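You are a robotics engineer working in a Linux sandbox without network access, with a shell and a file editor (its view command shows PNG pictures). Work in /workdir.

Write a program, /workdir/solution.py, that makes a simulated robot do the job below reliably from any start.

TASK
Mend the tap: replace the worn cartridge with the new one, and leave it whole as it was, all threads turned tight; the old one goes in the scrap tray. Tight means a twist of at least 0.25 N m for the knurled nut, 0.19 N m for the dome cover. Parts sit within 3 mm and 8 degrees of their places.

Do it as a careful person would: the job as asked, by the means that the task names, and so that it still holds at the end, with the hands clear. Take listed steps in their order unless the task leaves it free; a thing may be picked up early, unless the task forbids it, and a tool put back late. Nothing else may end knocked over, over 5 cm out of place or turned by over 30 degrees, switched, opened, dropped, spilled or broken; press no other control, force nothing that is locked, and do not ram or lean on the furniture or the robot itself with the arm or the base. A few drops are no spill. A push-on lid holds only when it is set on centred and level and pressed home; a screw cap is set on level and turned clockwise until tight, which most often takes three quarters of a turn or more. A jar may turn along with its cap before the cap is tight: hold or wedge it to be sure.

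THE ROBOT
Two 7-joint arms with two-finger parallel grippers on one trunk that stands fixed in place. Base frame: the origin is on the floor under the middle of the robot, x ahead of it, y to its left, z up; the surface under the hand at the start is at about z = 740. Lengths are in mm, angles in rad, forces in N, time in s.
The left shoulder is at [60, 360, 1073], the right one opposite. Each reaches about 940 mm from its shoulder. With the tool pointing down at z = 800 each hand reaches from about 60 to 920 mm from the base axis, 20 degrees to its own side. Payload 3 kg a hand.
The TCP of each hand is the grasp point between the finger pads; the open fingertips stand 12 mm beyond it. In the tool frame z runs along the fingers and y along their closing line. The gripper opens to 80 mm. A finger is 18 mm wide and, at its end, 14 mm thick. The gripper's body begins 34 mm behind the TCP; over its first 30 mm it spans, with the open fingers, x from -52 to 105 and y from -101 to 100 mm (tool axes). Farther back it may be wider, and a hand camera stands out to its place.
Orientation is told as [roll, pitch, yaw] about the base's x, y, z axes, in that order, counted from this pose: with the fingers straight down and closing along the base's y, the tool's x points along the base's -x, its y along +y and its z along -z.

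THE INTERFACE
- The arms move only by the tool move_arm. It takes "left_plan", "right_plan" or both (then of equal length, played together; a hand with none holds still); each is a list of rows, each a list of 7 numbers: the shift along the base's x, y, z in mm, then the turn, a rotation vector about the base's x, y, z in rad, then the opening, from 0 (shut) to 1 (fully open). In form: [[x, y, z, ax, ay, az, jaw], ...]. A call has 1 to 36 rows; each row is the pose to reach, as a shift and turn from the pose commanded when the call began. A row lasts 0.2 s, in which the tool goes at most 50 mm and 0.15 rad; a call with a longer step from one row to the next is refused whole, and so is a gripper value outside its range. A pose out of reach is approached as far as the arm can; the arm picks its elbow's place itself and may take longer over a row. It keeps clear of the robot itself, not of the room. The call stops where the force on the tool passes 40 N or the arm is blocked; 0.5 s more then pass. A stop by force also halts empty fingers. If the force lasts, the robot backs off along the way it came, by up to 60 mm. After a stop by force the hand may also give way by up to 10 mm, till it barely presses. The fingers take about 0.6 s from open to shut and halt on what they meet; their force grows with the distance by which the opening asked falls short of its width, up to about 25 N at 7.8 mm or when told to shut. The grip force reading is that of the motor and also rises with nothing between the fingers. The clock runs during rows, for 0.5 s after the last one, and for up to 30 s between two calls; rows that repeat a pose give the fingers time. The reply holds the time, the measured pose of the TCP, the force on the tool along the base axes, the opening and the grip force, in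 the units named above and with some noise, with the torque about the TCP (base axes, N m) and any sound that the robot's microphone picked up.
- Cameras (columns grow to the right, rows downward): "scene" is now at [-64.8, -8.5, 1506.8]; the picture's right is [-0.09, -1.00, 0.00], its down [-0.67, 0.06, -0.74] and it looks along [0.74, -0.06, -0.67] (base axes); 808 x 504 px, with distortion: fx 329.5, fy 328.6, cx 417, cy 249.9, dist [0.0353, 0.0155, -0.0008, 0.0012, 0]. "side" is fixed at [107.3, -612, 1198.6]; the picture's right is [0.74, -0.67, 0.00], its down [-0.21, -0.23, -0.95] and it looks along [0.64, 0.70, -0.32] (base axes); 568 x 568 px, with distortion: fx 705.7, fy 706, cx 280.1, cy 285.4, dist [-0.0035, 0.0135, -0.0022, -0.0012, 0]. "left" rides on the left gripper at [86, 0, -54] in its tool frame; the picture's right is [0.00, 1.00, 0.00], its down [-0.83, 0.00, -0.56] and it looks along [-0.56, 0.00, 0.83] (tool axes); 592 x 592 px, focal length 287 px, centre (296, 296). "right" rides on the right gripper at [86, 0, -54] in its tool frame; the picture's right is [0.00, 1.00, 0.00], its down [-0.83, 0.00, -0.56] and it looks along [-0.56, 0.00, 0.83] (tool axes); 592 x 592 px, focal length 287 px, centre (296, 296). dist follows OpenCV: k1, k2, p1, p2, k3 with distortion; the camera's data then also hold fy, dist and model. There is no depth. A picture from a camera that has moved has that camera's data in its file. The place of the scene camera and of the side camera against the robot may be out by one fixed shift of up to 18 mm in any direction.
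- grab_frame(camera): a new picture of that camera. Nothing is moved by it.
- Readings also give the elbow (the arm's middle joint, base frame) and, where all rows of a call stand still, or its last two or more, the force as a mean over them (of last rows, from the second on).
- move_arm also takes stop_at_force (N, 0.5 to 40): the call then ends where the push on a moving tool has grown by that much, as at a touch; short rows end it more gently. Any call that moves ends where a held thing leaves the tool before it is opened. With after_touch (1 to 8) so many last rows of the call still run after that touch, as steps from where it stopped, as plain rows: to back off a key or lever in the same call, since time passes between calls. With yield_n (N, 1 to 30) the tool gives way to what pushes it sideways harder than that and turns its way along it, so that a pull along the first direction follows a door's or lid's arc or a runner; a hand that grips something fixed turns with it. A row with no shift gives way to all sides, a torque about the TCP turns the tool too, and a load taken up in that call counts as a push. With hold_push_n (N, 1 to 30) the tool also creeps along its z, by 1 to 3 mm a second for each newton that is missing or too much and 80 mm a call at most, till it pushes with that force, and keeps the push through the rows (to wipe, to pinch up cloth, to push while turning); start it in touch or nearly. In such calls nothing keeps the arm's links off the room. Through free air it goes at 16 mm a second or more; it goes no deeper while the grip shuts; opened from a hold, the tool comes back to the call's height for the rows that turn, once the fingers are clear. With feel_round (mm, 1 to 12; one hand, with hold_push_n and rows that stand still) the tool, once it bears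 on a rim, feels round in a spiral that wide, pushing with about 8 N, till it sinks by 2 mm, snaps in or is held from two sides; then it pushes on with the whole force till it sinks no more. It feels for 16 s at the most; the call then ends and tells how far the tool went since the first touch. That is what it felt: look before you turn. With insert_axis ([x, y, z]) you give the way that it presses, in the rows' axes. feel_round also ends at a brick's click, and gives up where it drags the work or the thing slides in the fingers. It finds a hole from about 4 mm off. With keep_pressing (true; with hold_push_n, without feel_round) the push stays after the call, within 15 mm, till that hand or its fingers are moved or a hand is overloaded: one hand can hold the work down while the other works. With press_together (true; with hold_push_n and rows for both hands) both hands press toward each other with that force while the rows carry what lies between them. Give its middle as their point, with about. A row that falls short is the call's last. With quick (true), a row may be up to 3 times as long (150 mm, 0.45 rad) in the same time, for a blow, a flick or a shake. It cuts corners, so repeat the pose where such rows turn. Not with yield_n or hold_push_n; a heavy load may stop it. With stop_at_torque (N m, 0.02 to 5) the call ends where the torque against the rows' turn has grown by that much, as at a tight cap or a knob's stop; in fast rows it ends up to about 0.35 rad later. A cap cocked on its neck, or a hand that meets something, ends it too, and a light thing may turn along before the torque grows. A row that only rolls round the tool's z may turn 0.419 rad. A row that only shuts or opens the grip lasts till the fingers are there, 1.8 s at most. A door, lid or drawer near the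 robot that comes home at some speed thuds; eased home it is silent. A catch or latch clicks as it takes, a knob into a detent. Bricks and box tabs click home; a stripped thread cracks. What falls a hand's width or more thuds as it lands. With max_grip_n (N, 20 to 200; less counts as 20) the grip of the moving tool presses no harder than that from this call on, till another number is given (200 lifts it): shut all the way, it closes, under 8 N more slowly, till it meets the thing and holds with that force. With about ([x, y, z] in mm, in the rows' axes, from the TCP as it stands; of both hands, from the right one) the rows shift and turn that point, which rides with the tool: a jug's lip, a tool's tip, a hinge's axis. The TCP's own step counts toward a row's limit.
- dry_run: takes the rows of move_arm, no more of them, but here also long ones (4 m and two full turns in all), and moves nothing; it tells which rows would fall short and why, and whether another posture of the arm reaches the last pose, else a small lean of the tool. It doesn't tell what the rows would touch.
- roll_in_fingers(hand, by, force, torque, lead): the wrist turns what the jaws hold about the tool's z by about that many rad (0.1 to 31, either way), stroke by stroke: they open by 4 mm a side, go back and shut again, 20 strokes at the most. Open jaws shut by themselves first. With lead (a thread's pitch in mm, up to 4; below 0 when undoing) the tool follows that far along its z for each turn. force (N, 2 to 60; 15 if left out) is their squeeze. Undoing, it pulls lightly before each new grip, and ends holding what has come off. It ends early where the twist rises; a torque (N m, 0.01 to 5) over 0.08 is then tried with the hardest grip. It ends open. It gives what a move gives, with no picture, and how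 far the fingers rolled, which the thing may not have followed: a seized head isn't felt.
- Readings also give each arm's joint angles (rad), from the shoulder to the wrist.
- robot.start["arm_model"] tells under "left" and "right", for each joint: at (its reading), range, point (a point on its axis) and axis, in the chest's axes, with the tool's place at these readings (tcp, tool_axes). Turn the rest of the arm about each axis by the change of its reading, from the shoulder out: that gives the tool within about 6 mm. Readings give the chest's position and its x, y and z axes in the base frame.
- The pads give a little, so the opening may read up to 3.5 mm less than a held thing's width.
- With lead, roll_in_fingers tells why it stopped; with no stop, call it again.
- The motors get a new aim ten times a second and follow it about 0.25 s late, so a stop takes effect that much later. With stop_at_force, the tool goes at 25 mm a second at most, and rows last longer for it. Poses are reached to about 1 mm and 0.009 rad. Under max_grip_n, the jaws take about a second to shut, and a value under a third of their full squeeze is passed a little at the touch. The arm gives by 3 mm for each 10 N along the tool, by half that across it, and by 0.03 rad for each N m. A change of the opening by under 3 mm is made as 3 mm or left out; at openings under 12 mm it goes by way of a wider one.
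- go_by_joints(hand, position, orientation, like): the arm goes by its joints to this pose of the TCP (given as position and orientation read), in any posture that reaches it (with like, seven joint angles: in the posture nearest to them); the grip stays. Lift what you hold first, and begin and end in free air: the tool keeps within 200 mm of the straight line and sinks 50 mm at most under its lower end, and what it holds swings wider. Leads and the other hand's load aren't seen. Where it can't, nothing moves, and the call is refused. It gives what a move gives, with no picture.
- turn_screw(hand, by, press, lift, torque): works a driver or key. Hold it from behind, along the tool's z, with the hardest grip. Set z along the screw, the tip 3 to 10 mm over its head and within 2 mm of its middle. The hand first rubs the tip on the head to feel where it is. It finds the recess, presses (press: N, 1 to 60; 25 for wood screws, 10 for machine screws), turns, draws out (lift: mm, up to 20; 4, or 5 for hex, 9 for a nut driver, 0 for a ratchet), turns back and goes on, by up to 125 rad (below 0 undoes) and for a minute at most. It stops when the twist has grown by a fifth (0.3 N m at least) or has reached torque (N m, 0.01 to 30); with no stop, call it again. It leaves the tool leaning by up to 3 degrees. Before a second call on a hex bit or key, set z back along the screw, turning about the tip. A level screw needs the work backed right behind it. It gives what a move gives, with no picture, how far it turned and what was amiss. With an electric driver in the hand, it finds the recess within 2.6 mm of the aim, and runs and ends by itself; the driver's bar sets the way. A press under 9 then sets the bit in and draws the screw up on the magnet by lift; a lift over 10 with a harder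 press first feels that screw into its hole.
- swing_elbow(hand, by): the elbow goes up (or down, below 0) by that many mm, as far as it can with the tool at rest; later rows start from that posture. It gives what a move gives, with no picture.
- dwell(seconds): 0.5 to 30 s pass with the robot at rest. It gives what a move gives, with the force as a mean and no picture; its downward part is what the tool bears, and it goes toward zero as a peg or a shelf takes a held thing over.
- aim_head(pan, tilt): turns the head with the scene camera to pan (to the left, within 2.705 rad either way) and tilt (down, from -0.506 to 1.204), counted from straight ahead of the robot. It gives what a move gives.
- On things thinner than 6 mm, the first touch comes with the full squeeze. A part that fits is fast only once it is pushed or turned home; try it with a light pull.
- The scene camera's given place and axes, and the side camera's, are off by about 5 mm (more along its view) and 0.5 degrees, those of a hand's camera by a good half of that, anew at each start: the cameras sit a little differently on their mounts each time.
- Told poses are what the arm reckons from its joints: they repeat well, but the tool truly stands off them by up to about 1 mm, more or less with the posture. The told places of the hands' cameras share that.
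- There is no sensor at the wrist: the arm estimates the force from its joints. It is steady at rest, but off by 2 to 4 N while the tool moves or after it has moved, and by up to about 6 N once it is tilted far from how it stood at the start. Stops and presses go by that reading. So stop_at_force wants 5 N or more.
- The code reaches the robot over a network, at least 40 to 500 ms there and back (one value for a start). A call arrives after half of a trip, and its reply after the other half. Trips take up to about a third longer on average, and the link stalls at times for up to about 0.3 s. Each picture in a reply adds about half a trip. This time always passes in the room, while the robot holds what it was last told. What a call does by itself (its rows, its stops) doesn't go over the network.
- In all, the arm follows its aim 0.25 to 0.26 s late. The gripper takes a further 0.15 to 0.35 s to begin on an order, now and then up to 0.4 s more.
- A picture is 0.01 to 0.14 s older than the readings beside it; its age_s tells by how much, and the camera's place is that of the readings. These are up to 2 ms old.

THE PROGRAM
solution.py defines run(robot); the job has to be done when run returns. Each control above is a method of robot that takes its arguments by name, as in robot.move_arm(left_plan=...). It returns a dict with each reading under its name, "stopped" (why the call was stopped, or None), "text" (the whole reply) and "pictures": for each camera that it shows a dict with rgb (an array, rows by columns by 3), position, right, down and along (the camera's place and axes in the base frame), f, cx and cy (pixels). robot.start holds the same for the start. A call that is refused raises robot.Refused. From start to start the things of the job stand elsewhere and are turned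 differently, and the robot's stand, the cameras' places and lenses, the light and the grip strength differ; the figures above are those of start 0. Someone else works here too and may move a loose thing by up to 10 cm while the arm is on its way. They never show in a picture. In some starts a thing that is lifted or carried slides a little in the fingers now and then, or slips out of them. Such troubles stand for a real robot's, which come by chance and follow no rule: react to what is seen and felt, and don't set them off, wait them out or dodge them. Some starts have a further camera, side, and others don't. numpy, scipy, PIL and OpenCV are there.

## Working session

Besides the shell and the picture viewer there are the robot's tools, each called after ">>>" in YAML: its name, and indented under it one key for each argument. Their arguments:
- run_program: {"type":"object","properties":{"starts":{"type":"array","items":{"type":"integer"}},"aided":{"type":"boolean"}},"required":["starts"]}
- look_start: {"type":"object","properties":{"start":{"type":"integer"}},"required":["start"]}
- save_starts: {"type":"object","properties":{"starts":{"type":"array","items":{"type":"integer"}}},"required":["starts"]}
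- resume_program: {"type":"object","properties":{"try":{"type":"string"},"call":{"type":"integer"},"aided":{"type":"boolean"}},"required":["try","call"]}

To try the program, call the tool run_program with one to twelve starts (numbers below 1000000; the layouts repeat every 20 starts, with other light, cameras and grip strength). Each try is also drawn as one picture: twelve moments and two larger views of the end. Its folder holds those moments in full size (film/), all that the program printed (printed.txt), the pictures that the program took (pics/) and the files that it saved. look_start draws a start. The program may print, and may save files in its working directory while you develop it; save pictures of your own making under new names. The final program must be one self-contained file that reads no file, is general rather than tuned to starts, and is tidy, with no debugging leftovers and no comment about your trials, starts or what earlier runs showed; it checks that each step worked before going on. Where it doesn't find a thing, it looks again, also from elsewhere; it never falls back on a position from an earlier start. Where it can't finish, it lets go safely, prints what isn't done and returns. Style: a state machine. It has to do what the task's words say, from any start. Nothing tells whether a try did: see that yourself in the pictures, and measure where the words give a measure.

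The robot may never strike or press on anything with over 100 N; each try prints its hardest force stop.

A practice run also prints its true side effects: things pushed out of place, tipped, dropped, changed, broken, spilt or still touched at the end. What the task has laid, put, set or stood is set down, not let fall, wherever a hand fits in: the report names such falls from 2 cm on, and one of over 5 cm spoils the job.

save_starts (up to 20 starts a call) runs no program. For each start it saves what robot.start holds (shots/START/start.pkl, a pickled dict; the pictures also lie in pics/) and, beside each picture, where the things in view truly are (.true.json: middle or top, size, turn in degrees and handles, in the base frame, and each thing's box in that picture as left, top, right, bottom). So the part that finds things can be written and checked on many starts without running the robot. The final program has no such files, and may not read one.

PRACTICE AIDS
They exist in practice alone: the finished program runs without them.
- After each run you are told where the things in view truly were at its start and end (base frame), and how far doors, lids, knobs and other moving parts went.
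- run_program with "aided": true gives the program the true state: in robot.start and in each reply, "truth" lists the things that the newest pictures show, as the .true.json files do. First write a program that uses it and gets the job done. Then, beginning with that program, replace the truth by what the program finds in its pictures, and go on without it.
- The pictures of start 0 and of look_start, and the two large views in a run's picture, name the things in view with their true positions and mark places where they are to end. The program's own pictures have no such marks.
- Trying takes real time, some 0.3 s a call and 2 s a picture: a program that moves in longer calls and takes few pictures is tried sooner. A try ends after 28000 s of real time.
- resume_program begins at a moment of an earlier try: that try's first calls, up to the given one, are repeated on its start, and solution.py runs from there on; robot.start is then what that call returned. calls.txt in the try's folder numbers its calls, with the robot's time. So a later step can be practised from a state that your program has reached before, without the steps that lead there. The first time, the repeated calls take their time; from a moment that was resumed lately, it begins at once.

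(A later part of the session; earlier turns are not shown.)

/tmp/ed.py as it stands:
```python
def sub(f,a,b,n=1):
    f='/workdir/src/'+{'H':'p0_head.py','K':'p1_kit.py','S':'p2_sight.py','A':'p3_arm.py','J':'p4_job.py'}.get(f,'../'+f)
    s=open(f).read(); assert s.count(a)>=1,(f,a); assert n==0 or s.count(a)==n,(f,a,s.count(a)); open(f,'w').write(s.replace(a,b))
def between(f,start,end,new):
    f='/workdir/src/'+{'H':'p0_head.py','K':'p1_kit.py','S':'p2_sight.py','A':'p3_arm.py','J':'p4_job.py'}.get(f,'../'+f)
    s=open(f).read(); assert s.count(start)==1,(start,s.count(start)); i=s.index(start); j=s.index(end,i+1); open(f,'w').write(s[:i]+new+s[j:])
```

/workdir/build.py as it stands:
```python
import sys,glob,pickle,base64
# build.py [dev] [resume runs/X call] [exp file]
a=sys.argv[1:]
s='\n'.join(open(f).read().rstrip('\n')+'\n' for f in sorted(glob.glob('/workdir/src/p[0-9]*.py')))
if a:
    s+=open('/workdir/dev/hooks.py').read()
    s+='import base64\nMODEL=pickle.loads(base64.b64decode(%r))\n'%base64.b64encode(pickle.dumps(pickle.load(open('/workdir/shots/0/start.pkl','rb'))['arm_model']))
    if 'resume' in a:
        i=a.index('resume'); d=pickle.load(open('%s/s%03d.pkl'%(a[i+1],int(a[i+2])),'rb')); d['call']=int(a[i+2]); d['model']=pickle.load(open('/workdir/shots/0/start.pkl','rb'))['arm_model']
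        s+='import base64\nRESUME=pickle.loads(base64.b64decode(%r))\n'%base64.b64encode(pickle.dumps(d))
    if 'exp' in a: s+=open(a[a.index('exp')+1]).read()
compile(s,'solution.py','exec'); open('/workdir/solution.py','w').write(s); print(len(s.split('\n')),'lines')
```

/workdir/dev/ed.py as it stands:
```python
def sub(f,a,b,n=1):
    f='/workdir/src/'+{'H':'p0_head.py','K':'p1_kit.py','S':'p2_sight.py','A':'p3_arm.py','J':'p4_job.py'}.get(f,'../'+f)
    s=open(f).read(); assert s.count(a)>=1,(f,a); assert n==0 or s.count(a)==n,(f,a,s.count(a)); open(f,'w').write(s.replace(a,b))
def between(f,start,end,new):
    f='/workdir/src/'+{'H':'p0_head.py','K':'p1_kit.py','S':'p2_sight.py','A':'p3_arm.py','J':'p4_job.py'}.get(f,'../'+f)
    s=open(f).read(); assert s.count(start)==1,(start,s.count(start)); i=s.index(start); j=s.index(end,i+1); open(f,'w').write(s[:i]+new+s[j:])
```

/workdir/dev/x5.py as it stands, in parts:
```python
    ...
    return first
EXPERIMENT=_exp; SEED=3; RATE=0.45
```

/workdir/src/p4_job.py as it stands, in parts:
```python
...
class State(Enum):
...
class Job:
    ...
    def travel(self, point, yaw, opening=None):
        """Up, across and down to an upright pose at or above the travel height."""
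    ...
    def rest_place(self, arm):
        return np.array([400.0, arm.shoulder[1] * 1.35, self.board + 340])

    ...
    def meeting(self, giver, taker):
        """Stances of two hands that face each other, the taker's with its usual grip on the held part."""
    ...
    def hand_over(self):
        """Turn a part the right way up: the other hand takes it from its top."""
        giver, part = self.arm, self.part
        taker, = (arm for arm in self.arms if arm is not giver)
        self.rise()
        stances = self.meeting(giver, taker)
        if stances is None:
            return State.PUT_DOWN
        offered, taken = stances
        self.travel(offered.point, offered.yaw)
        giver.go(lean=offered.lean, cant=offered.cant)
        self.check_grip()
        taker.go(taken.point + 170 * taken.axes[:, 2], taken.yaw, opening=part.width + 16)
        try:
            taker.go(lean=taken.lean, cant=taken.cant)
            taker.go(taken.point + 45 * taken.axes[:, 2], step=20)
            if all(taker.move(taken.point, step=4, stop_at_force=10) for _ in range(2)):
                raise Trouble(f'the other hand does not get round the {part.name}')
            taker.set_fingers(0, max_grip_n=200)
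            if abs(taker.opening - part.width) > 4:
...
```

```bash
cd /workdir && grep -v 'picture' runs/055_start110/log.txt | cut -c1-230
```

```text
   0    0.0 STATE CHOOSE lever left
   0    0.0 STATE CHECK_PLACE lever left
   2  124.4    move l 1 [ 0.3 -0.1 -0.2] -0.00  -> [632.1, 227.9, 952.4] [0.0, -0.002, -2.081] F [1.4, 1.7, 2.6] Mz -0.16 op 13.6 0.0 
   5  129.8    move l 19 [29.6 19.8  0. ] 2.20  -> [661.4, 247.8, 952.1] [-0.005, 0.002, 0.117] F [0.4, -1.6, 3.3] Mz -0.16 op 13.6 0.1 
   6  129.8 ASKEW 0.34 1.00 lever tilt 91 mid [642.7 237.7 898. ] | truth [727.0, 156.0, 769.0] 89
   8  165.0    move l 19 [-46.  -29.6   0. ] -2.22  -> [615.3, 217.5, 952.5] [0.0, 0.003, -2.11] F [0.6, 1.5, 4.6] Mz -0.2 op 13.6 0.1 
  11  170.3    move l 19 [30.1 19.2  0. ] 2.20  -> [645.1, 237.0, 951.9] [0.002, 0.0, 0.098] F [0.5, 0.0, 2.4] Mz -0.27 op 13.6 0.1 
  12  170.3 ASKEW 0.35 1.00 lever tilt 175 mid [630.1 219.6 790.6] | truth [727.0, 156.0, 769.0] 89
  14  192.1    move l 2 [-32.5  -1.9  40. ] -0.00  -> [612.4, 235.2, 991.8] [0.002, 0.0, 0.092] F [0.9, 0.1, 1.7] Mz -0.22 op 13.6 0.1 
  15  192.1 LEADS [(25, 732, 111), (23, 677, 311), (22, 609, 131), (20, 664, 194)] | truth [727.0, 156.0, 769.0]
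  17  202.7    move l 6 [ 133.8 -110.3  -40. ] 0.67  -> [746.8, 125.0, 951.9] [0.005, 0.0, 0.766] F [0.2, -2.3, 3.0] Mz -0.04 op 13.6 0.1 
  20  205.4    move l 6 [-12.3   6.    0. ] 0.70  -> [734.6, 130.6, 952.5] [0.0, 0.002, 1.466] F [-0.8, 1.2, 2.2] Mz -0.09 op 13.6 0.1 
  23  207.7    move l 3 [  5.8 -91.5   0. ] -0.30  -> [739.6, 39.5, 951.9] [0.002, -0.002, 1.162] F [0.7, 0.3, 3.2] Mz -0.27 op 13.6 0.0 
  24  207.7 ASKEW 0.67 1.00 lever tilt 89 mid [720.4 117.4 773.1] | truth [727.0, 156.0, 769.0] 89
  24  207.7 LOCATE lever [737.1 113.7 772.8] yaw 77.8 tilt 89.3 ERR [-26.9 -28.8  33.8] -82.2 truetilt 89
  24  207.7 STATE PICK_UP lever left
  26  232.6    move l 15 [-211.1  444.1   20. ] 0.00  -> [528.9, 483.2, 972.4] [0.0, 0.0, 1.164] F [-0.7, -2.3, 3.5] Mz -0.1 op 13.6 0.2 
  27  232.6 SPOT [520.9 464.9 752.2]
  28  232.6 STANCE (array([734.2, 113.8, 776.5]), np.float64(-0.24), np.float64(-0.27), np.float64(0.2))
  29  237.0    move l 13 [ 203.8 -377.1  -20. ] -1.41  -> [732.6, 106.4, 951.6] [-0.002, 0.0, -0.248] F [-0.9, 0.7, 2.9] Mz -0.09 op 63.5 0.0 
  30  238.5    move l 4 [0. 0. 0.] 0.00  -> [733.1, 107.3, 951.9] [0.204, -0.266, -0.279] F [0.4, -1.2, 3.7] Mz 0.12 op 63.5 0.1 
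  31  240.5    move l 6 [   0.     0.  -136.3] 0.00  -> [733.0, 106.0, 816.0] [0.206, -0.269, -0.279] F [1.8, 0.3, 4.8] Mz -0.22 op 63.5 0.0 
  33  241.9    move l 1 [0.1 0.1 0. ] 0.00  -> [732.8, 106.1, 815.7] [0.206, -0.269, -0.279] F [2.0, 0.3, 4.1] Mz -0.24 op 63.5 0.0 
  34  244.9    move l 11 [  1.7   7.6 -39.4] 0.00 {'stop_at_force': 10} -> [734.4, 114.2, 776.4] [0.206, -0.269, -0.279] F [-1.1, -0.6, 2.6] Mz -0.16 op 63.5 0.0 
  35  246.9    move l 2 [0. 0. 0.] 0.00 {'max_grip_n': 200} -> [734.4, 114.3, 776.4] [0.206, -0.269, -0.279] F [-0.8, -0.7, 2.8] Mz -0.13 op 42.9 37.9 
  36  248.5    move l 3 [ 0.  0. 12.] 0.00 {'stop_at_force': 11} -> [734.5, 113.7, 788.4] [0.204, -0.271, -0.279] F [1.7, 0.6, 2.2] Mz -0.12 op 15.4 0.1 ['stopped in row 3 (left hand): the held thing left the tool; the commanded p
  36  248.5 PRINT PICK_UP: a part has slipped out of the left hand
  36  248.5 STATE RECOVER lever left
  37  250.2    move l 2 [0. 0. 0.] 0.00  -> [734.6, 113.6, 788.6] [0.204, -0.271, -0.279] F [1.5, 0.6, 2.3] Mz -0.13 op 29.0 0.0 
  38  252.3    move l 7 [  0.    0.  163.8] 0.00  -> [734.1, 113.6, 951.1] [0.204, -0.269, -0.277] F [3.0, 0.6, 4.2] Mz -0.24 op 29.0 0.0 
  38  252.3 STATE CHOOSE lever left
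  38  252.3 STATE CHECK_PLACE lever left
  40  256.6    move l 16 [11.8 17.4  0. ] 1.34  -> [746.4, 131.3, 952.0] [0.004, 0.002, 1.105] F [2.2, 0.9, 3.2] Mz -0.32 op 29.0 0.0 
  43  259.0    move l 4 [-7.7  2.1  0. ] 0.40  -> [738.6, 133.2, 952.0] [0.002, 0.001, 1.504] F [1.2, -0.5, 2.3] Mz -0.1 op 29.0 0.0 
  46  261.1    move l 3 [  5.9 -91.3   0. ] -0.30  -> [744.3, 43.1, 951.9] [-0.002, -0.004, 1.199] F [-0.3, -0.7, 2.2] Mz -0.17 op 29.0 0.1 
  47  261.1 ASKEW 0.32 1.00 lever tilt 86 mid [727.1 114.2 764.8] | truth [720.0, 158.0, 764.0] 177
  49  277.5    move l 3 [-19.8  71.3  40. ] 0.00  -> [724.4, 113.0, 992.1] [-0.003, 0.0, 1.201] F [1.4, -1.2, 3.6] Mz -0.18 op 29.0 0.0 
  50  277.5 LEADS [(38, 703, 121), (14, 682, 303), (12, 595, 227), (11, 708, 87)] | truth [720.0, 158.0, 764.0]
  52  285.1    move l 3 [ -9.5  24.3 -40. ] -0.26  -> [714.6, 137.0, 952.2] [-0.003, -0.002, 0.935] F [-0.6, 0.5, 4.2] Mz -0.01 op 29.0 0.1 
  55  287.3    move l 4 [-7.2  3.3  0. ] 0.40  -> [708.4, 140.5, 952.2] [0.0, 0.0, 1.34] F [2.0, -0.9, 2.4] Mz -0.1 op 29.0 0.0 
  58  289.4    move l 3 [  0.1 -90.    0. ] 0.00  -> [708.3, 51.4, 951.9] [0.002, -0.004, 1.339] F [0.3, 0.1, 3.0] Mz -0.06 op 29.0 0.1 
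  59  289.4 ASKEW 0.70 1.00 lever tilt 178 mid [704.1 122.5 762.5] | truth [720.0, 158.0, 764.0] 177
  59  289.4 LOCATE lever [704.  121.8 779.5] yaw 64.1 tilt 177.5 ERR [-33.3 -71.5  35.5] -179.9 truetilt 177
  59  289.4 STATE PICK_UP lever left
  61  308.1    move l 14 [-182.6  433.5   20. ] 0.00  -> [525.0, 484.3, 972.3] [-0.002, 0.002, 1.335] F [2.0, 0.6, 2.2] Mz -0.04 op 29.0 0.2 
  62  308.1 SPOT [520.9 464.9 752.2]
  62  308.1 STANCE None
  62  308.1 STATE DRAG lever left
  62  308.1 STANCE None
  63  308.1 STANCE (array([694. , 118.1, 786.7]), np.float64(0.4), np.float64(-0.17), 0.0)
  64  314.7    move l 12 [ 168.6 -366.3  -20. ] -0.94  -> [694.4, 117.1, 952.5] [0.005, 0.002, 0.401] F [0.3, 0.3, 2.1] Mz -0.2 op 0.0 29.5 
  65  316.8    move l 7 [   0.     0.  -150.8] -0.00  -> [694.2, 118.8, 801.1] [0.003, -0.173, 0.402] F [0.5, -0.6, 3.6] Mz -0.1 op 0.0 29.5 
  66  319.6    move l 19 [  0.    0.  -22.7] 0.00 {'stop_at_force': 6} -> [694.2, 118.5, 792.3] [0.005, -0.171, 0.402] F [-0.2, 2.5, 4.1] Mz -0.32 op 0.0 29.1 ['stopped in row 10 (left hand): the force on the tool changed by as mu
  67  320.8    move l 2 [ 0.   0.  -2.5] -0.00  -> [694.0, 118.6, 792.3] [-0.004, -0.169, 0.401] F [-1.6, 2.6, 8.2] Mz -0.33 op 0.0 29.8 
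  68  321.7    move l 1 [0.  0.  2.5] 0.00  -> [694.0, 118.6, 792.3] [-0.003, -0.17, 0.403] F [0.3, 1.6, 5.1] Mz -0.31 op 0.0 29.2 
  69  322.7    move l 1 [ 0.  0. -3.] 0.00  -> [693.7, 118.8, 792.0] [-0.003, -0.168, 0.403] F [-2.4, 3.0, 9.7] Mz -0.31 op 0.0 29.5 
  70  325.4    move l 10 [ -1.1 -36.    0. ] 0.00 {'stop_at_force': 22} -> [693.9, 83.5, 791.0] [-0.002, -0.171, 0.405] F [1.3, 4.1, 7.2] Mz -0.19 op 0.0 29.1 
  71  327.6    move l 7 [  0.    0.  162.9] 0.00  -> [692.7, 82.2, 952.5] [-0.005, -0.169, 0.403] F [-0.5, 0.0, 2.9] Mz -0.3 op 0.0 29.7 
  71  327.6 STATE CHECK_PLACE lever left
  73  330.0    move l 6 [23.2 18.8  0. ] 0.44  -> [716.3, 100.7, 952.2] [0.002, 0.002, 0.841] F [0.4, 0.0, 2.4] Mz -0.2 op 0.0 29.7 
  76  332.3    move l 4 [-6.9  4.   0. ] 0.40  -> [709.5, 105.4, 952.4] [-0.005, 0.002, 1.246] F [1.9, 0.5, 3.7] Mz -0.1 op 0.0 29.5 
  79  334.4    move l 3 [  0.1 -90.    0. ] 0.00  -> [709.2, 15.2, 951.8] [-0.004, 0.0, 1.243] F [1.7, 0.1, 1.5] Mz -0.09 op 0.0 29.7 
  80  334.4 ASKEW 0.76 1.00 lever tilt 174 mid [710.3  93.2 761.1] | truth [724.0, 128.0, 764.0] 177
  80  334.4 LOCATE lever [709.9  91.4 778. ] yaw 66.0 tilt 173.7 ERR [-29.5 -72.8  34. ] 179.0 truetilt 177
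  80  334.4 STATE PICK_UP lever left
  82  353.4    move l 15 [-182.2  468.6   20. ] -0.00  -> [527.2, 483.0, 971.9] [-0.005, 0.005, 1.241] F [0.0, -0.8, 1.9] Mz -0.05 op 0.0 29.6 
  83  353.4 SPOT [520.9 464.9 752.2]
  84  353.4 STANCE (array([709.8,  91.8, 773.9]), np.float64(0.37), np.float64(-0.35), np.float64(0.09))
  85  359.6    move l 13 [ 183.4 -394.4  -20. ] -0.88  -> [710.7, 90.2, 953.5] [-0.004, -0.002, 0.366] F [-0.5, -1.5, 1.0] Mz -0.04 op 63.5 0.1 
  86  361.9    move l 4 [0. 0. 0.] -0.00  -> [711.3, 89.9, 952.1] [0.089, -0.34, 0.348] F [1.5, 0.0, 1.7] Mz -0.01 op 63.5 0.1 
  87  364.0    move l 7 [   0.    -0.  -150.8] 0.00  -> [711.2, 89.7, 802.2] [0.087, -0.342, 0.347] F [1.9, -0.6, 3.1] Mz -0.03 op 63.5 0.1 
  89  365.4    move l 1 [1. 1. 0.] 0.00  -> [712.0, 90.8, 800.8] [0.089, -0.34, 0.347] F [-0.7, -0.5, 2.9] Mz -0.13 op 63.5 0.1 
  90  368.3    move l 7 [ -0.9   2.3 -27.6] 0.00 {'stop_at_force': 10} -> [710.9, 92.0, 774.3] [0.089, -0.34, 0.347] F [2.2, 0.4, 2.0] Mz -0.15 op 63.5 0.0 
  91  370.4    move l 2 [0. 0. 0.] 0.00 {'max_grip_n': 200} -> [710.9, 92.5, 774.2] [0.094, -0.342, 0.346] F [2.3, -1.8, 2.6] Mz -0.14 op 44.1 38.3 
  92  371.7    move l 3 [ 0.  0. 12.] 0.00 {'stop_at_force': 11} -> [711.2, 92.7, 785.9] [0.094, -0.342, 0.346] F [1.3, 1.3, 1.2] Mz -0.13 op 44.1 38.1 
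  93  371.7 HELD lever False [-5.2 -0.3 -8.2] tilt 161.3 | [708.9  91.7 791.4] yaw 66.1 tilt 177.6 ERR [-31.1 -73.2  35.4] -179.9 truetilt 177
  93  371.7 STATE HAND_OVER lever left
  94  374.5    move l 8 [  0.    0.  184.8] 0.00  -> [710.8, 92.7, 970.4] [0.094, -0.342, 0.346] F [-0.2, -1.3, 2.5] Mz 0.02 op 44.1 38.4 
  96  374.5    dry right hand would fall short: row 2, 3, 4 (row 2: the arm would meet the other arm; short by 154.0 mm and 0.332 rad; another posture of the arm reaches the last pose)
  98  374.5    dry right hand would fall short: row 2, 3, 4 (row 2: the arm would meet the other arm; short by 152.0 mm and 0.209 rad; another posture of the arm reaches the last pose)
 100  374.5    dry right hand would fall short: row 2, 3, 4 (row 2: the arm would meet the other arm; short by 156.0 mm and 0.454 rad; another posture of the arm reaches the last pose)
 102  374.5    dry right hand would fall short: row 2, 3, 4 (row 2: the arm would meet the other arm; short by 154.0 mm and 0.262 rad; another posture of the arm reaches the last pose)
 104  374.5    dry right hand would fall short: row 2, 3, 4 (row 2: the arm would meet the other arm; short by 154.0 mm and 0.384 rad; another posture of the arm reaches the last pose)
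 107  374.5    dry right hand would fall short: row 2, 3, 4 (row 2: the arm would meet the other arm; short by 170.0 mm and 0.07 rad; no clear posture reaches the last pose from here; it does with the tool turned by [0.244, 0.0, 0
 110  374.5    dry right hand would fall short: row 2, 3, 4 (row 2: the arm would meet the other arm; short by 152.0 mm and 0.122 rad; another posture of the arm reaches the last pose)
 112  374.5    dry right hand would fall short: row 3, 4 (row 3: the arm would meet the other arm; short by 163.0 mm and 0.559 rad; another posture of the arm reaches the last pose)
 114  374.5    dry right hand would fall short: row 2, 3, 4 (row 2: the arm would meet the other arm; short by 217.0 mm and 0.279 rad; another posture of the arm reaches the last pose)
 116  374.5    dry right hand would fall short: row 2, 3, 4 (row 2: the arm would meet the other arm; short by 154.0 mm and 0.332 rad; another posture of the arm reaches the last pose)
 118  374.5    dry right hand would fall short: row 2, 3, 4 (row 2: the arm would meet the other arm; short by 156.0 mm and 0.454 rad; another posture of the arm reaches the last pose)
 120  374.5    dry right hand would fall short: row 2, 3, 4 (row 2: the arm would meet the other arm; short by 152.0 mm and 0.209 rad; another posture of the arm reaches the last pose)
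 123  374.5    dry right hand would fall short: row 3, 4, 5 (row 3: the arm would meet the other arm; short by 171.0 mm and 0.646 rad; another posture of the arm reaches the last pose)
 125  374.5    dry right hand would fall short: row 3, 4, 5, 6 (row 3: the arm would meet the other arm; short by 51.0 mm and 0.279 rad; no clear posture reaches the last pose from here; it does with the tool turned by [0.244, 0.0
 127  374.5    dry right hand would fall short: row 3, 4, 5, 6 (row 3: the arm would meet the other arm; short by 52.0 mm and 0.314 rad; another posture of the arm reaches the last pose)
 129  374.5    dry right hand would fall short: row 3, 4, 5, 6 (row 3: the arm would meet the other arm; short by 50.0 mm and 0.314 rad; another posture of the arm reaches the last pose)
 131  374.5    dry right hand would fall short: row 4, 5, 6, 7 (row 4: the arm would meet the other arm; short by 82.0 mm and 0.559 rad; no clear posture reaches the last pose from here; it does with the tool turned by [0.14, 0.0,
 132  374.5 STATE PUT_DOWN lever left
 133  374.5 STANCE (array([523.2, 464.5, 784.8]), np.float64(-0.2), np.float64(-0.32), 0.0)
 134  388.5    move l 12 [-187.6  371.7    0. ] -0.56  -> [523.0, 464.4, 971.0] [-0.004, 0.004, -0.204] F [-0.8, -1.3, 1.5] Mz -0.05 op 44.1 38.2 
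 135  389.8    move l 3 [0. 0. 0.] 0.00  -> [523.3, 464.6, 970.7] [-0.004, -0.323, -0.199] F [0.9, 0.9, 1.6] Mz -0.18 op 44.1 37.7 
 136  391.1    move l 6 [   0.     0.  -140.9] 0.00  -> [523.2, 464.5, 910.6] [-0.005, -0.319, -0.201] F [0.1, 1.3, 2.5] Mz -0.19 op 4.6 0.0 ['heard: thud', 'stopped in row 3 (left hand): the held thing left the tool; the commande
 136  391.1 PRINT PUT_DOWN: a part has slipped out of the left hand
 136  391.1 STATE RECOVER lever left
 137  392.8    move l 2 [0. 0. 0.] 0.00  -> [523.2, 464.6, 910.6] [-0.005, -0.319, -0.201] F [0.5, 1.0, 2.6] Mz -0.19 op 19.1 0.1 
 138  393.9    move l 2 [ 0.   0.  41.6] 0.00  -> [522.7, 464.1, 952.0] [-0.002, -0.326, -0.203] F [1.0, -0.9, 1.5] Mz -0.24 op 19.1 0.0 
 138  393.9 STATE CHOOSE lever left
 138  393.9 STATE CHECK_PLACE lever left
 140  398.0    move l 15 [ -4. -19.   0.] -1.45  -> [519.6, 445.3, 952.2] [-0.001, -0.002, -1.663] F [-1.5, 0.7, 3.3] Mz -0.1 op 19.1 0.1 
 143  403.3    move l 19 [19.  30.2  0. ] 2.20  -> [537.8, 475.6, 951.8] [-0.003, -0.002, 0.541] F [0.1, -3.9, 2.9] Mz -0.21 op 19.1 0.0 
 144  403.3 ASKEW 0.21 1.00 lever tilt 88 mid [515.8 455.1 776.4] | truth [540.0, 551.0, 769.0] 0
 146  423.9    move l 2 [-29.7 -10.3  40. ] 0.00  -> [508.5, 466.1, 992.3] [-0.004, -0.004, 0.537] F [1.1, 1.5, 3.2] Mz -0.07 op 19.1 0.0 
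 147  423.9 LEADS [(28, 502, 550), (19, 601, 328), (18, 640, 339), (17, 566, 376)] | truth [540.0, 551.0, 769.0]
 149  437.5    move l 17 [ -5.   64.5 -40. ] -2.02  -> [503.2, 530.5, 952.7] [0.005, -0.002, -1.483] F [-1.0, -0.5, 1.4] Mz -0.24 op 19.1 0.1 
 152  442.8    move l 19 [13.2 33.1  0. ] 2.20  -> [516.4, 563.1, 952.5] [-0.005, -0.002, 0.721] F [0.3, -0.8, 2.6] Mz 0.03 op 19.1 0.1 
 153  442.8 ASKEW 0.72 1.00 lever tilt 1 mid [501.1 549.9 769.4] | truth [540.0, 551.0, 769.0] 0
 155  458.7    move l 2 [48.8 43.9  0. ] 0.00  -> [566.1, 607.4, 952.4] [-0.005, 0.0, 0.717] F [-0.2, -1.1, 2.3] Mz -0.05 op 19.1 0.1 
 156  458.7 LOCATE lever [501.3 549.6 752. ] yaw 2.1 tilt 0.0 ERR [ 0.6 -0.   0. ] 0.1 truetilt 0
 156  458.7 STATE CHOOSE lever left
 156  458.7 STATE WITHDRAW dome cover left
 157  461.7    move l 8 [-165.4 -120.9  140. ] -0.72  -> [399.9, 485.7, 1091.4] [0.003, -0.007, 0.0] F [0.8, 0.0, 2.9] Mz -0.24 op 79.5 0.0 
 157  461.7 PRINT Not done: the new cartridge is not fast in its place; the knurled nut is not fast in its place; the dome cover is not fast in its place; the lever is not fast in its place; the worn cartridge is not in the scrap 
 157  461.7 END cpu 190
```

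View /workdir/runs/055_start110/film.png

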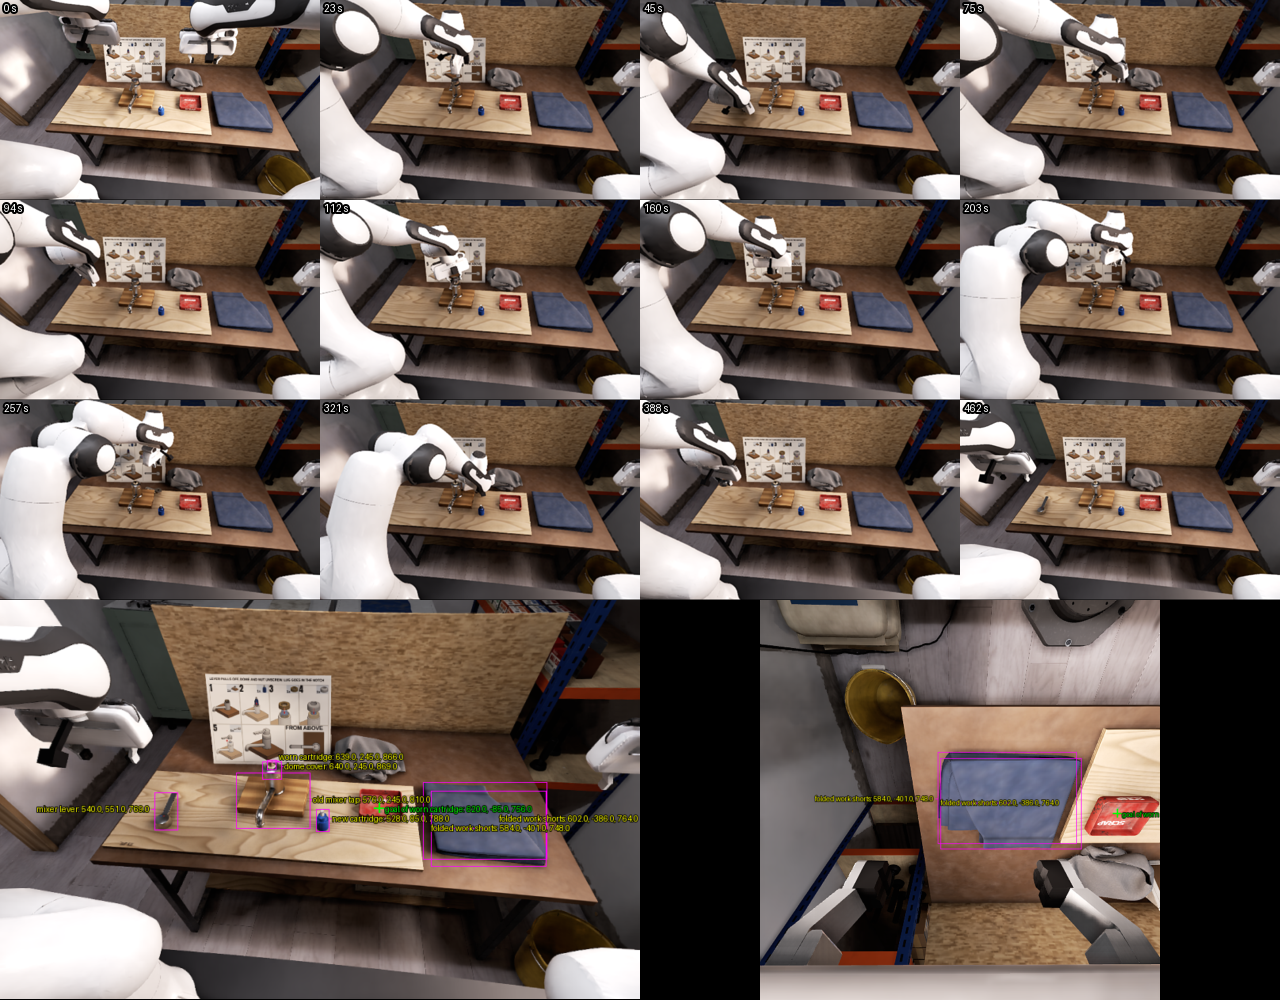

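```bash
cd /workdir && python - <<'E'
exec(open('/tmp/ed.py').read())
sub('J',"""        stances = self.meeting(giver, taker)
        if stances is None:
            return State.PUT_DOWN
""","""        stances = self.meeting(giver, taker)
        if stances is None:     # where it stands, the giving arm may be in the other one's way
            self.travel(self.rest_place(giver), 0.0)
            stances = self.meeting(giver, taker)
        if stances is None:
            return State.PUT_DOWN
""")
E
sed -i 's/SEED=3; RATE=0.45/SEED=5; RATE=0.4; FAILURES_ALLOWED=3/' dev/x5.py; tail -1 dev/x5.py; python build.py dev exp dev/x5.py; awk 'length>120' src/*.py
```

```text
EXPERIMENT=_exp; SEED=5; RATE=0.4; FAILURES_ALLOWED=3
2313 lines
```

>>> run_program:
  starts: [0,3,4,7,10,12,14,15,17,19]
  aided: true

```text
start 0: the program ran to its end; ended at 1202 s after 643 calls; force stops 0; side effects: none; picture: runs/056_start0/film.png
truly, at the start (base frame, mm): new cartridge middle [652.0, -59.0, 788.0], turned 171.0 degrees; dome cover middle [690.0, 95.0, 869.0], turned -90.0 degrees; mixer lever middle [651.0, 95.0, 902.0], turned -90.0 degrees; scrap top [670.0, -235.0, 756.0], turned -90.0 degrees; scrap tray middle [670.0, -235.0, 766.0], turned -90.0 degrees; grey work shorts middle [899.0, -179.0, 773.0], its own corners (two of the hem, then the upper outer ends) [[853.0, -169.0, 741.0], [862.0, -298.0, 741.0], [966.0, -298.0, 746.0], [992.0, -149.0, 742.0]], the middle of its top edge [919.0, -255.0, 741.0], 18% lying open; old mixer tap middle [626.0, 95.0, 810.0], turned -90.0 degrees; tap kit board middle [620.0, 95.0, 746.0], turned -90.0 degrees
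truly, at the end (base frame, mm): new cartridge middle [690.0, 94.0, 866.0], turned -90.0 degrees; dome cover middle [691.0, 94.0, 869.0], turned 15.0 degrees; mixer lever middle [652.0, 93.0, 902.0], turned -89.0 degrees; worn cartridge middle [670.0, -233.0, 792.0], turned -125.0 degrees; scrap top [670.0, -235.0, 756.0], turned -90.0 degrees; folded work shorts middle [652.0, -536.0, 764.0], turned -89.0 degrees; folded work shorts middle [634.0, -551.0, 748.0], turned -91.0 degrees
[149 300s] INJECT dome cover at [  -2.4 -220.7   89.2] tilt [0.0, 0.0]
[149 300s] PUT_DOWN: injected
[282 566s] INJECT new cartridge at [ 57.7  16.8 216.6] tilt [0.0, 0.0]
[282 566s] SEAT: injected
[511 979s] The knurled nut is tight at 0.69 N m.
[587 1109s] The dome cover is tight at 0.83 N m.
[643 1202s] The tap is mended.

start 3: the program ran to its end; ended at 848 s after 516 calls; force stops 0; side effects: none; picture: runs/056_start3/film.png
truly, at the start (base frame, mm): new cartridge middle [652.0, -70.0, 788.0], turned 70.0 degrees; dome cover middle [640.0, 95.0, 869.0], turned -90.0 degrees; mixer lever middle [601.0, 95.0, 902.0], turned -90.0 degrees; scrap top [523.0, -198.0, 756.0], turned 173.0 degrees; scrap tray middle [523.0, -198.0, 766.0], turned 173.0 degrees; old mixer tap middle [576.0, 95.0, 810.0], turned -90.0 degrees; tap kit board middle [570.0, 95.0, 746.0], turned -90.0 degrees; tap leaflet middle [848.0, 248.0, 873.0], turned -89.0 degrees; grey work shorts middle [849.0, -179.0, 773.0], its own corners (two of the hem, then the upper outer ends) [[803.0, -169.0, 741.0], [812.0, -298.0, 741.0], [916.0, -298.0, 746.0], [942.0, -149.0, 742.0]], the middle of its top edge [869.0, -255.0, 741.0], 18% lying open; folded work shorts middle [602.0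, -536.0, 764.0], turned -89.0 degrees
truly, at the end (base frame, mm): new cartridge middle [640.0, 94.0, 866.0], turned -90.0 degrees; dome cover middle [642.0, 94.0, 869.0], turned 10.0 degrees; mixer lever middle [602.0, 97.0, 902.0], turned -94.0 degrees; worn cartridge middle [520.0, -196.0, 792.0], turned -111.0 degrees; scrap top [523.0, -198.0, 756.0], turned 173.0 degrees; folded work shorts middle [602.0, -536.0, 764.0], turned -89.0 degrees; folded work shorts middle [584.0, -551.0, 748.0], turned -91.0 degrees
[69 122s] PUT_DOWN: a part has slipped out of the left hand
[147 302s] INJECT dome cover at [  41.  -239.9   27.9] tilt [0.0, 0.0]
[147 302s] PUT_DOWN: injected
[367 646s] The knurled nut is tight at 0.69 N m.
[460 774s] The dome cover is tight at 1.14 N m.
[516 848s] The tap is mended.

start 4: the program ran to its end; ended at 776 s after 541 calls; force stops 0; side effects: none; picture: runs/056_start4/film.png
truly, at the start (base frame, mm): new cartridge middle [604.0, -46.0, 788.0], turned 177.0 degrees; dome cover middle [590.0, 95.0, 869.0], turned -90.0 degrees; mixer lever middle [551.0, 95.0, 902.0], turned -90.0 degrees; scrap top [570.0, -235.0, 756.0], turned -90.0 degrees; old mixer tap middle [526.0, 95.0, 810.0], turned -90.0 degrees; tap kit board middle [520.0, 95.0, 746.0], turned -90.0 degrees; scrap tray middle [570.0, -235.0, 766.0], turned -90.0 degrees; tap leaflet middle [800.0, 214.0, 873.0], turned -90.0 degrees
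truly, at the end (base frame, mm): new cartridge middle [589.0, 97.0, 866.0], turned -89.0 degrees; dome cover middle [589.0, 97.0, 869.0], turned 15.0 degrees; mixer lever middle [550.0, 97.0, 902.0], turned -89.0 degrees; worn cartridge middle [566.0, -233.0, 792.0], turned -130.0 degrees; scrap top [570.0, -235.0, 756.0], turned -90.0 degrees; folded work shorts middle [552.0, -536.0, 764.0], turned -89.0 degrees; folded work shorts middle [534.0, -551.0, 748.0], turned -91.0 degrees; scrap tray middle [570.0, -235.0, 766.0], turned -90.0 degrees
[243 362s] INJECT worn cartridge at [  0.    0.  160.2] tilt [0.0, 0.0]
[243 362s] TAKE_OFF: injected
[405 590s] The knurled nut is tight at 0.69 N m.
[487 708s] The dome cover is tight at 1.00 N m.
[541 776s] The tap is mended.

start 7: the program ran to its end; ended at 1204 s after 729 calls; force stops 0; side effects: none; picture: runs/056_start7/film.png
truly, at the start (base frame, mm): new cartridge middle [504.0, 5.0, 788.0], turned 45.0 degrees; dome cover middle [640.0, 195.0, 869.0], turned -90.0 degrees; mixer lever middle [601.0, 195.0, 902.0], turned -90.0 degrees; scrap top [620.0, -135.0, 756.0], turned -90.0 degrees; old mixer tap middle [576.0, 195.0, 810.0], turned -90.0 degrees; tap kit board middle [570.0, 195.0, 746.0], turned -90.0 degrees; scrap tray middle [620.0, -135.0, 766.0], turned -90.0 degrees; tap leaflet middle [881.0, 287.0, 873.0], turned -93.0 degrees
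truly, at the end (base frame, mm): new cartridge middle [641.0, 195.0, 866.0], turned -90.0 degrees; dome cover middle [642.0, 195.0, 869.0], turned 146.0 degrees; mixer lever middle [603.0, 194.0, 902.0], turned -89.0 degrees; worn cartridge middle [619.0, -133.0, 792.0], turned -134.0 degrees; scrap top [621.0, -135.0, 756.0], turned -90.0 degrees; folded work shorts middle [602.0, -436.0, 764.0], turned -89.0 degrees; folded work shorts middle [584.0, -450.0, 748.0], turned -91.0 degrees
[131 233s] INJECT dome cover at [  0.    0.  164.7] tilt [0.0, 0.0]
[131 233s] TAKE_OFF: injected
[426 683s] The knurled nut is tight at 0.70 N m.
[492 788s] The dome cover is tight at 0.61 N m.
[516 821s] INJECT lever at [ 17.    5.3 200. ] tilt [-0.45, -0.11]
[516 821s] SEAT: injected
[729 1204s] The tap is mended.

start 10: the program ran to its end; ended at 926 s after 568 calls; force stops 0; side effects: none; picture: runs/056_start10/film.png
truly, at the start (base frame, mm): new cartridge middle [528.0, 85.0, 788.0], turned -132.0 degrees; dome cover middle [640.0, 245.0, 869.0], turned -90.0 degrees; mixer lever middle [601.0, 245.0, 902.0], turned -90.0 degrees; scrap top [620.0, -85.0, 756.0], turned -90.0 degrees; scrap tray middle [620.0, -85.0, 766.0], turned -90.0 degrees; old mixer tap middle [576.0, 245.0, 810.0], turned -90.0 degrees; tap kit board middle [570.0, 245.0, 746.0], turned -90.0 degrees
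truly, at the end (base frame, mm): new cartridge middle [641.0, 247.0, 866.0], turned -90.0 degrees; dome cover middle [642.0, 246.0, 869.0], turned 16.0 degrees; mixer lever middle [602.0, 245.0, 902.0], turned -89.0 degrees; worn cartridge middle [620.0, -83.0, 792.0], turned -124.0 degrees; scrap top [621.0, -85.0, 756.0], turned -90.0 degrees; folded work shorts middle [602.0, -386.0, 764.0], turned -89.0 degrees; folded work shorts middle [584.0, -400.0, 748.0], turned -91.0 degrees; old mixer tap middle [578.0, 246.0, 810.0], turned -90.0 degrees
[65 124s] INJECT lever at [  0.    0.  193.3] tilt [0.0, 0.0]
[65 124s] PUT_DOWN: injected
[214 373s] INJECT knurled nut at [  0.    0.  154.8] tilt [0.0, 0.0]
[214 373s] TAKE_OFF: injected
[300 503s] SEAT: the new cartridge has slid in the fingers
[425 706s] The knurled nut is tight at 0.76 N m.
[516 847s] The dome cover is tight at 0.70 N m.
[568 926s] The tap is mended.

start 12: the program ran to its end; ended at 761 s after 543 calls; force stops 0; side effects: none; picture: runs/056_start12/film.png
truly, at the start (base frame, mm): new cartridge middle [483.0, 34.0, 788.0], turned 92.0 degrees; dome cover middle [640.0, 195.0, 869.0], turned -90.0 degrees; mixer lever middle [601.0, 195.0, 902.0], turned -90.0 degrees; scrap top [582.0, 0.0, 756.0], turned 90.0 degrees; scrap tray middle [582.0, 0.0, 766.0], turned 90.0 degrees; old mixer tap middle [576.0, 195.0, 810.0], turned -90.0 degrees; tap kit board middle [570.0, 195.0, 746.0], turned -90.0 degrees; grey work shorts middle [849.0, -79.0, 773.0], its own corners (two of the hem, then the upper outer ends) [[803.0, -69.0, 741.0], [812.0, -198.0, 741.0], [916.0, -198.0, 746.0], [942.0, -49.0, 742.0]], the middle of its top edge [869.0, -155.0, 741.0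], 18% lying open; folded work shorts middle [602.0, -436.0, 764.0], turned -89.0 degrees
truly, at the end (base frame, mm): new cartridge middle [640.0, 195.0, 866.0], turned -90.0 degrees; dome cover middle [641.0, 195.0, 869.0], turned 18.0 degrees; mixer lever middle [602.0, 195.0, 902.0], turned -90.0 degrees; worn cartridge middle [582.0, 1.0, 792.0], turned -132.0 degrees; scrap top [583.0, 0.0, 756.0], turned 90.0 degrees; folded work shorts middle [602.0, -436.0, 764.0], turned -89.0 degrees; folded work shorts middle [584.0, -451.0, 748.0], turned -91.0 degrees
[259 374s] INJECT new cartridge at [158.2 161.5 120.4] tilt [0.0, 0.0]
[259 374s] SEAT: injected
[422 591s] The knurled nut is tight at 0.76 N m.
[486 683s] The dome cover is tight at 0.68 N m.
[543 761s] The tap is mended.

start 14: the program ran to its end; ended at 817 s after 623 calls; force stops 0; side effects: none; picture: runs/056_start14/film.png
truly, at the start (base frame, mm): new cartridge middle [549.0, 69.0, 788.0], turned -43.0 degrees; dome cover middle [690.0, 245.0, 869.0], turned -90.0 degrees; mixer lever middle [651.0, 245.0, 902.0], turned -90.0 degrees; worn cartridge middle [689.0, 245.0, 866.0], turned -90.0 degrees; scrap top [670.0, -85.0, 756.0], turned -90.0 degrees; scrap tray middle [670.0, -85.0, 766.0], turned -90.0 degrees; old mixer tap middle [626.0, 245.0, 810.0], turned -90.0 degrees; tap kit board middle [620.0, 245.0, 746.0], turned -90.0 degrees; folded work shorts middle [652.0, -386.0, 764.0], turned -89.0 degrees; folded work shorts middle [634.0, -400.0, 748.0], turned -91.0 degrees; grey work shorts middle [899.0, -29.0, 773.0], its own corners (two of the hem, then the upper outer ends) [[853.0, -19.0, 741.0], [862.0, -148.0, 741.0], [966.0, -147.0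, 746.0], [992.0, 1.0, 742.0]], the middle of its top edge [919.0, -105.0, 741.0], 18% lying open
truly, at the end (base frame, mm): new cartridge middle [689.0, 248.0, 866.0], turned -90.0 degrees; dome cover middle [690.0, 247.0, 869.0], turned 14.0 degrees; mixer lever middle [651.0, 248.0, 902.0], turned -90.0 degrees; worn cartridge middle [664.0, -81.0, 792.0], turned -125.0 degrees; scrap top [670.0, -85.0, 756.0], turned -90.0 degrees; folded work shorts middle [652.0, -386.0, 764.0], turned -89.0 degrees; folded work shorts middle [634.0, -400.0, 748.0], turned -91.0 degrees
[473 625s] The knurled nut is tight at 0.70 N m.
[571 751s] The dome cover is tight at 0.71 N m.
[623 817s] The tap is mended.

start 15: the program ran to its end; ended at 943 s after 651 calls; force stops 0; side effects: mt worn was dropped, not set down; picture: runs/056_start15/film.png
truly, at the start (base frame, mm): new cartridge middle [502.0, -138.0, 788.0], turned 141.0 degrees; dome cover middle [640.0, 45.0, 869.0], turned -90.0 degrees; mixer lever middle [601.0, 45.0, 902.0], turned -90.0 degrees; scrap top [620.0, -285.0, 756.0], turned -90.0 degrees; old mixer tap middle [576.0, 45.0, 810.0], turned -90.0 degrees; scrap tray middle [620.0, -285.0, 766.0], turned -90.0 degrees; tap kit board middle [570.0, 45.0, 746.0], turned -90.0 degrees; tap leaflet middle [895.0, 132.0, 873.0], turned -81.0 degrees
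truly, at the end (base frame, mm): new cartridge middle [640.0, 47.0, 866.0], turned -91.0 degrees; dome cover middle [641.0, 47.0, 869.0], turned 19.0 degrees; mixer lever middle [602.0, 47.0, 902.0], turned -91.0 degrees; worn cartridge middle [620.0, -285.0, 792.0], turned -135.0 degrees; scrap top [620.0, -285.0, 756.0], turned -90.0 degrees; folded work shorts middle [602.0, -586.0, 764.0], turned -89.0 degrees; folded work shorts middle [584.0, -600.0, 748.0], turned -91.0 degrees; scrap tray middle [620.0, -285.0, 766.0], turned -90.0 degrees
[94 162s] INJECT lever at [ 121.6 -220.1   43. ] tilt [0.0, 0.0]
[94 162s] PUT_DOWN: injected
[254 417s] INJECT worn cartridge at [ 21.8 332.5 178.1] tilt [0.0, 0.0]
[254 417s] PUT_DOWN: injected
[467 701s] The knurled nut is tight at 0.57 N m.
[486 720s] INJECT dome cover at [  -1.2 -217.9  130.3] tilt [0.0, 0.0]
[486 720s] SEAT: injected
[592 868s] The dome cover is tight at 0.83 N m.
[651 943s] The tap is mended.

start 17: the program ran to its end; ended at 803 s after 564 calls; force stops 0; side effects: none; picture: runs/056_start17/film.png
truly, at the start (base frame, mm): new cartridge middle [520.0, 21.0, 788.0], turned -136.0 degrees; dome cover middle [690.0, 245.0, 869.0], turned -90.0 degrees; mixer lever middle [651.0, 245.0, 902.0], turned -90.0 degrees; scrap top [658.0, 29.0, 756.0], turned 79.0 degrees; scrap tray middle [658.0, 29.0, 766.0], turned 79.0 degrees; old mixer tap middle [626.0, 245.0, 810.0], turned -90.0 degrees; tap kit board middle [620.0, 245.0, 746.0], turned -90.0 degrees; grey work shorts middle [899.0, -29.0, 773.0], its own corners (two of the hem, then the upper outer ends) [[853.0, -19.0, 741.0], [862.0, -148.0, 741.0], [966.0, -147.0, 746.0], [992.0, 1.0, 742.0]], the middle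 of its top edge [919.0, -105.0, 741.0], 18% lying open
truly, at the end (base frame, mm): new cartridge middle [687.0, 247.0, 866.0], turned -90.0 degrees; dome cover middle [689.0, 246.0, 869.0], turned 13.0 degrees; mixer lever middle [649.0, 247.0, 902.0], turned -91.0 degrees; worn cartridge middle [656.0, 32.0, 792.0], turned -136.0 degrees; scrap top [658.0, 29.0, 756.0], turned 79.0 degrees; folded work shorts middle [652.0, -386.0, 764.0], turned -89.0 degrees; folded work shorts middle [634.0, -400.0, 748.0], turned -91.0 degrees
[214 336s] INJECT worn cartridge at [  0.    0.  173.9] tilt [0.0, 0.0]
[214 336s] TAKE_OFF: injected
[406 589s] The knurled nut is tight at 0.58 N m.
[508 728s] The dome cover is tight at 1.01 N m.
[564 802s] The tap is mended.

start 19: the program ran to its end; ended at 2757 s after 1497 calls; force stops 0; side effects: none; picture: runs/056_start19/film.png
truly, at the start (base frame, mm): new cartridge middle [552.0, -157.0, 788.0], turned 135.0 degrees; dome cover middle [690.0, 95.0, 869.0], turned -90.0 degrees; mixer lever middle [651.0, 95.0, 902.0], turned -90.0 degrees; scrap top [687.0, -138.0, 756.0], turned -161.0 degrees; scrap tray middle [687.0, -138.0, 766.0], turned -161.0 degrees; old mixer tap middle [626.0, 95.0, 810.0], turned -90.0 degrees; tap kit board middle [620.0, 95.0, 746.0], turned -90.0 degrees
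truly, at the end (base frame, mm): new cartridge middle [689.0, 95.0, 866.0], turned -90.0 degrees; dome cover middle [690.0, 95.0, 869.0], turned 11.0 degrees; mixer lever middle [586.0, -272.0, 769.0], turned 79.0 degrees; worn cartridge middle [684.0, -141.0, 792.0], turned -90.0 degrees; scrap top [687.0, -138.0, 756.0], turned -161.0 degrees; folded work shorts middle [652.0, -536.0, 764.0], turned -89.0 degrees; folded work shorts middle [634.0, -551.0, 748.0], turned -91.0 degrees
[79 140s] INJECT lever at [ 41.1 -76.9 200. ] tilt [0.31, 0.31]
[79 140s] PUT_DOWN: injected
[108 222s] HAND_OVER: a part has slipped out of the left hand
[357 618s] INJECT new cartridge at [ 83.7  46.6 216.7] tilt [0.0, 0.0]
[357 618s] SEAT: injected
[1128 2200s] PICK_UP: the new cartridge is no longer where it was
[1326 2491s] The knurled nut is tight at 0.72 N m.
[1402 2603s] The dome cover is tight at 0.88 N m.
[1436 2660s] SEAT: the lever has slid in the fingers
[1475 2713s] SEAT: the lever has slid in the fingers
[1497 2757s] Not done: the lever is not fast in its place.
```

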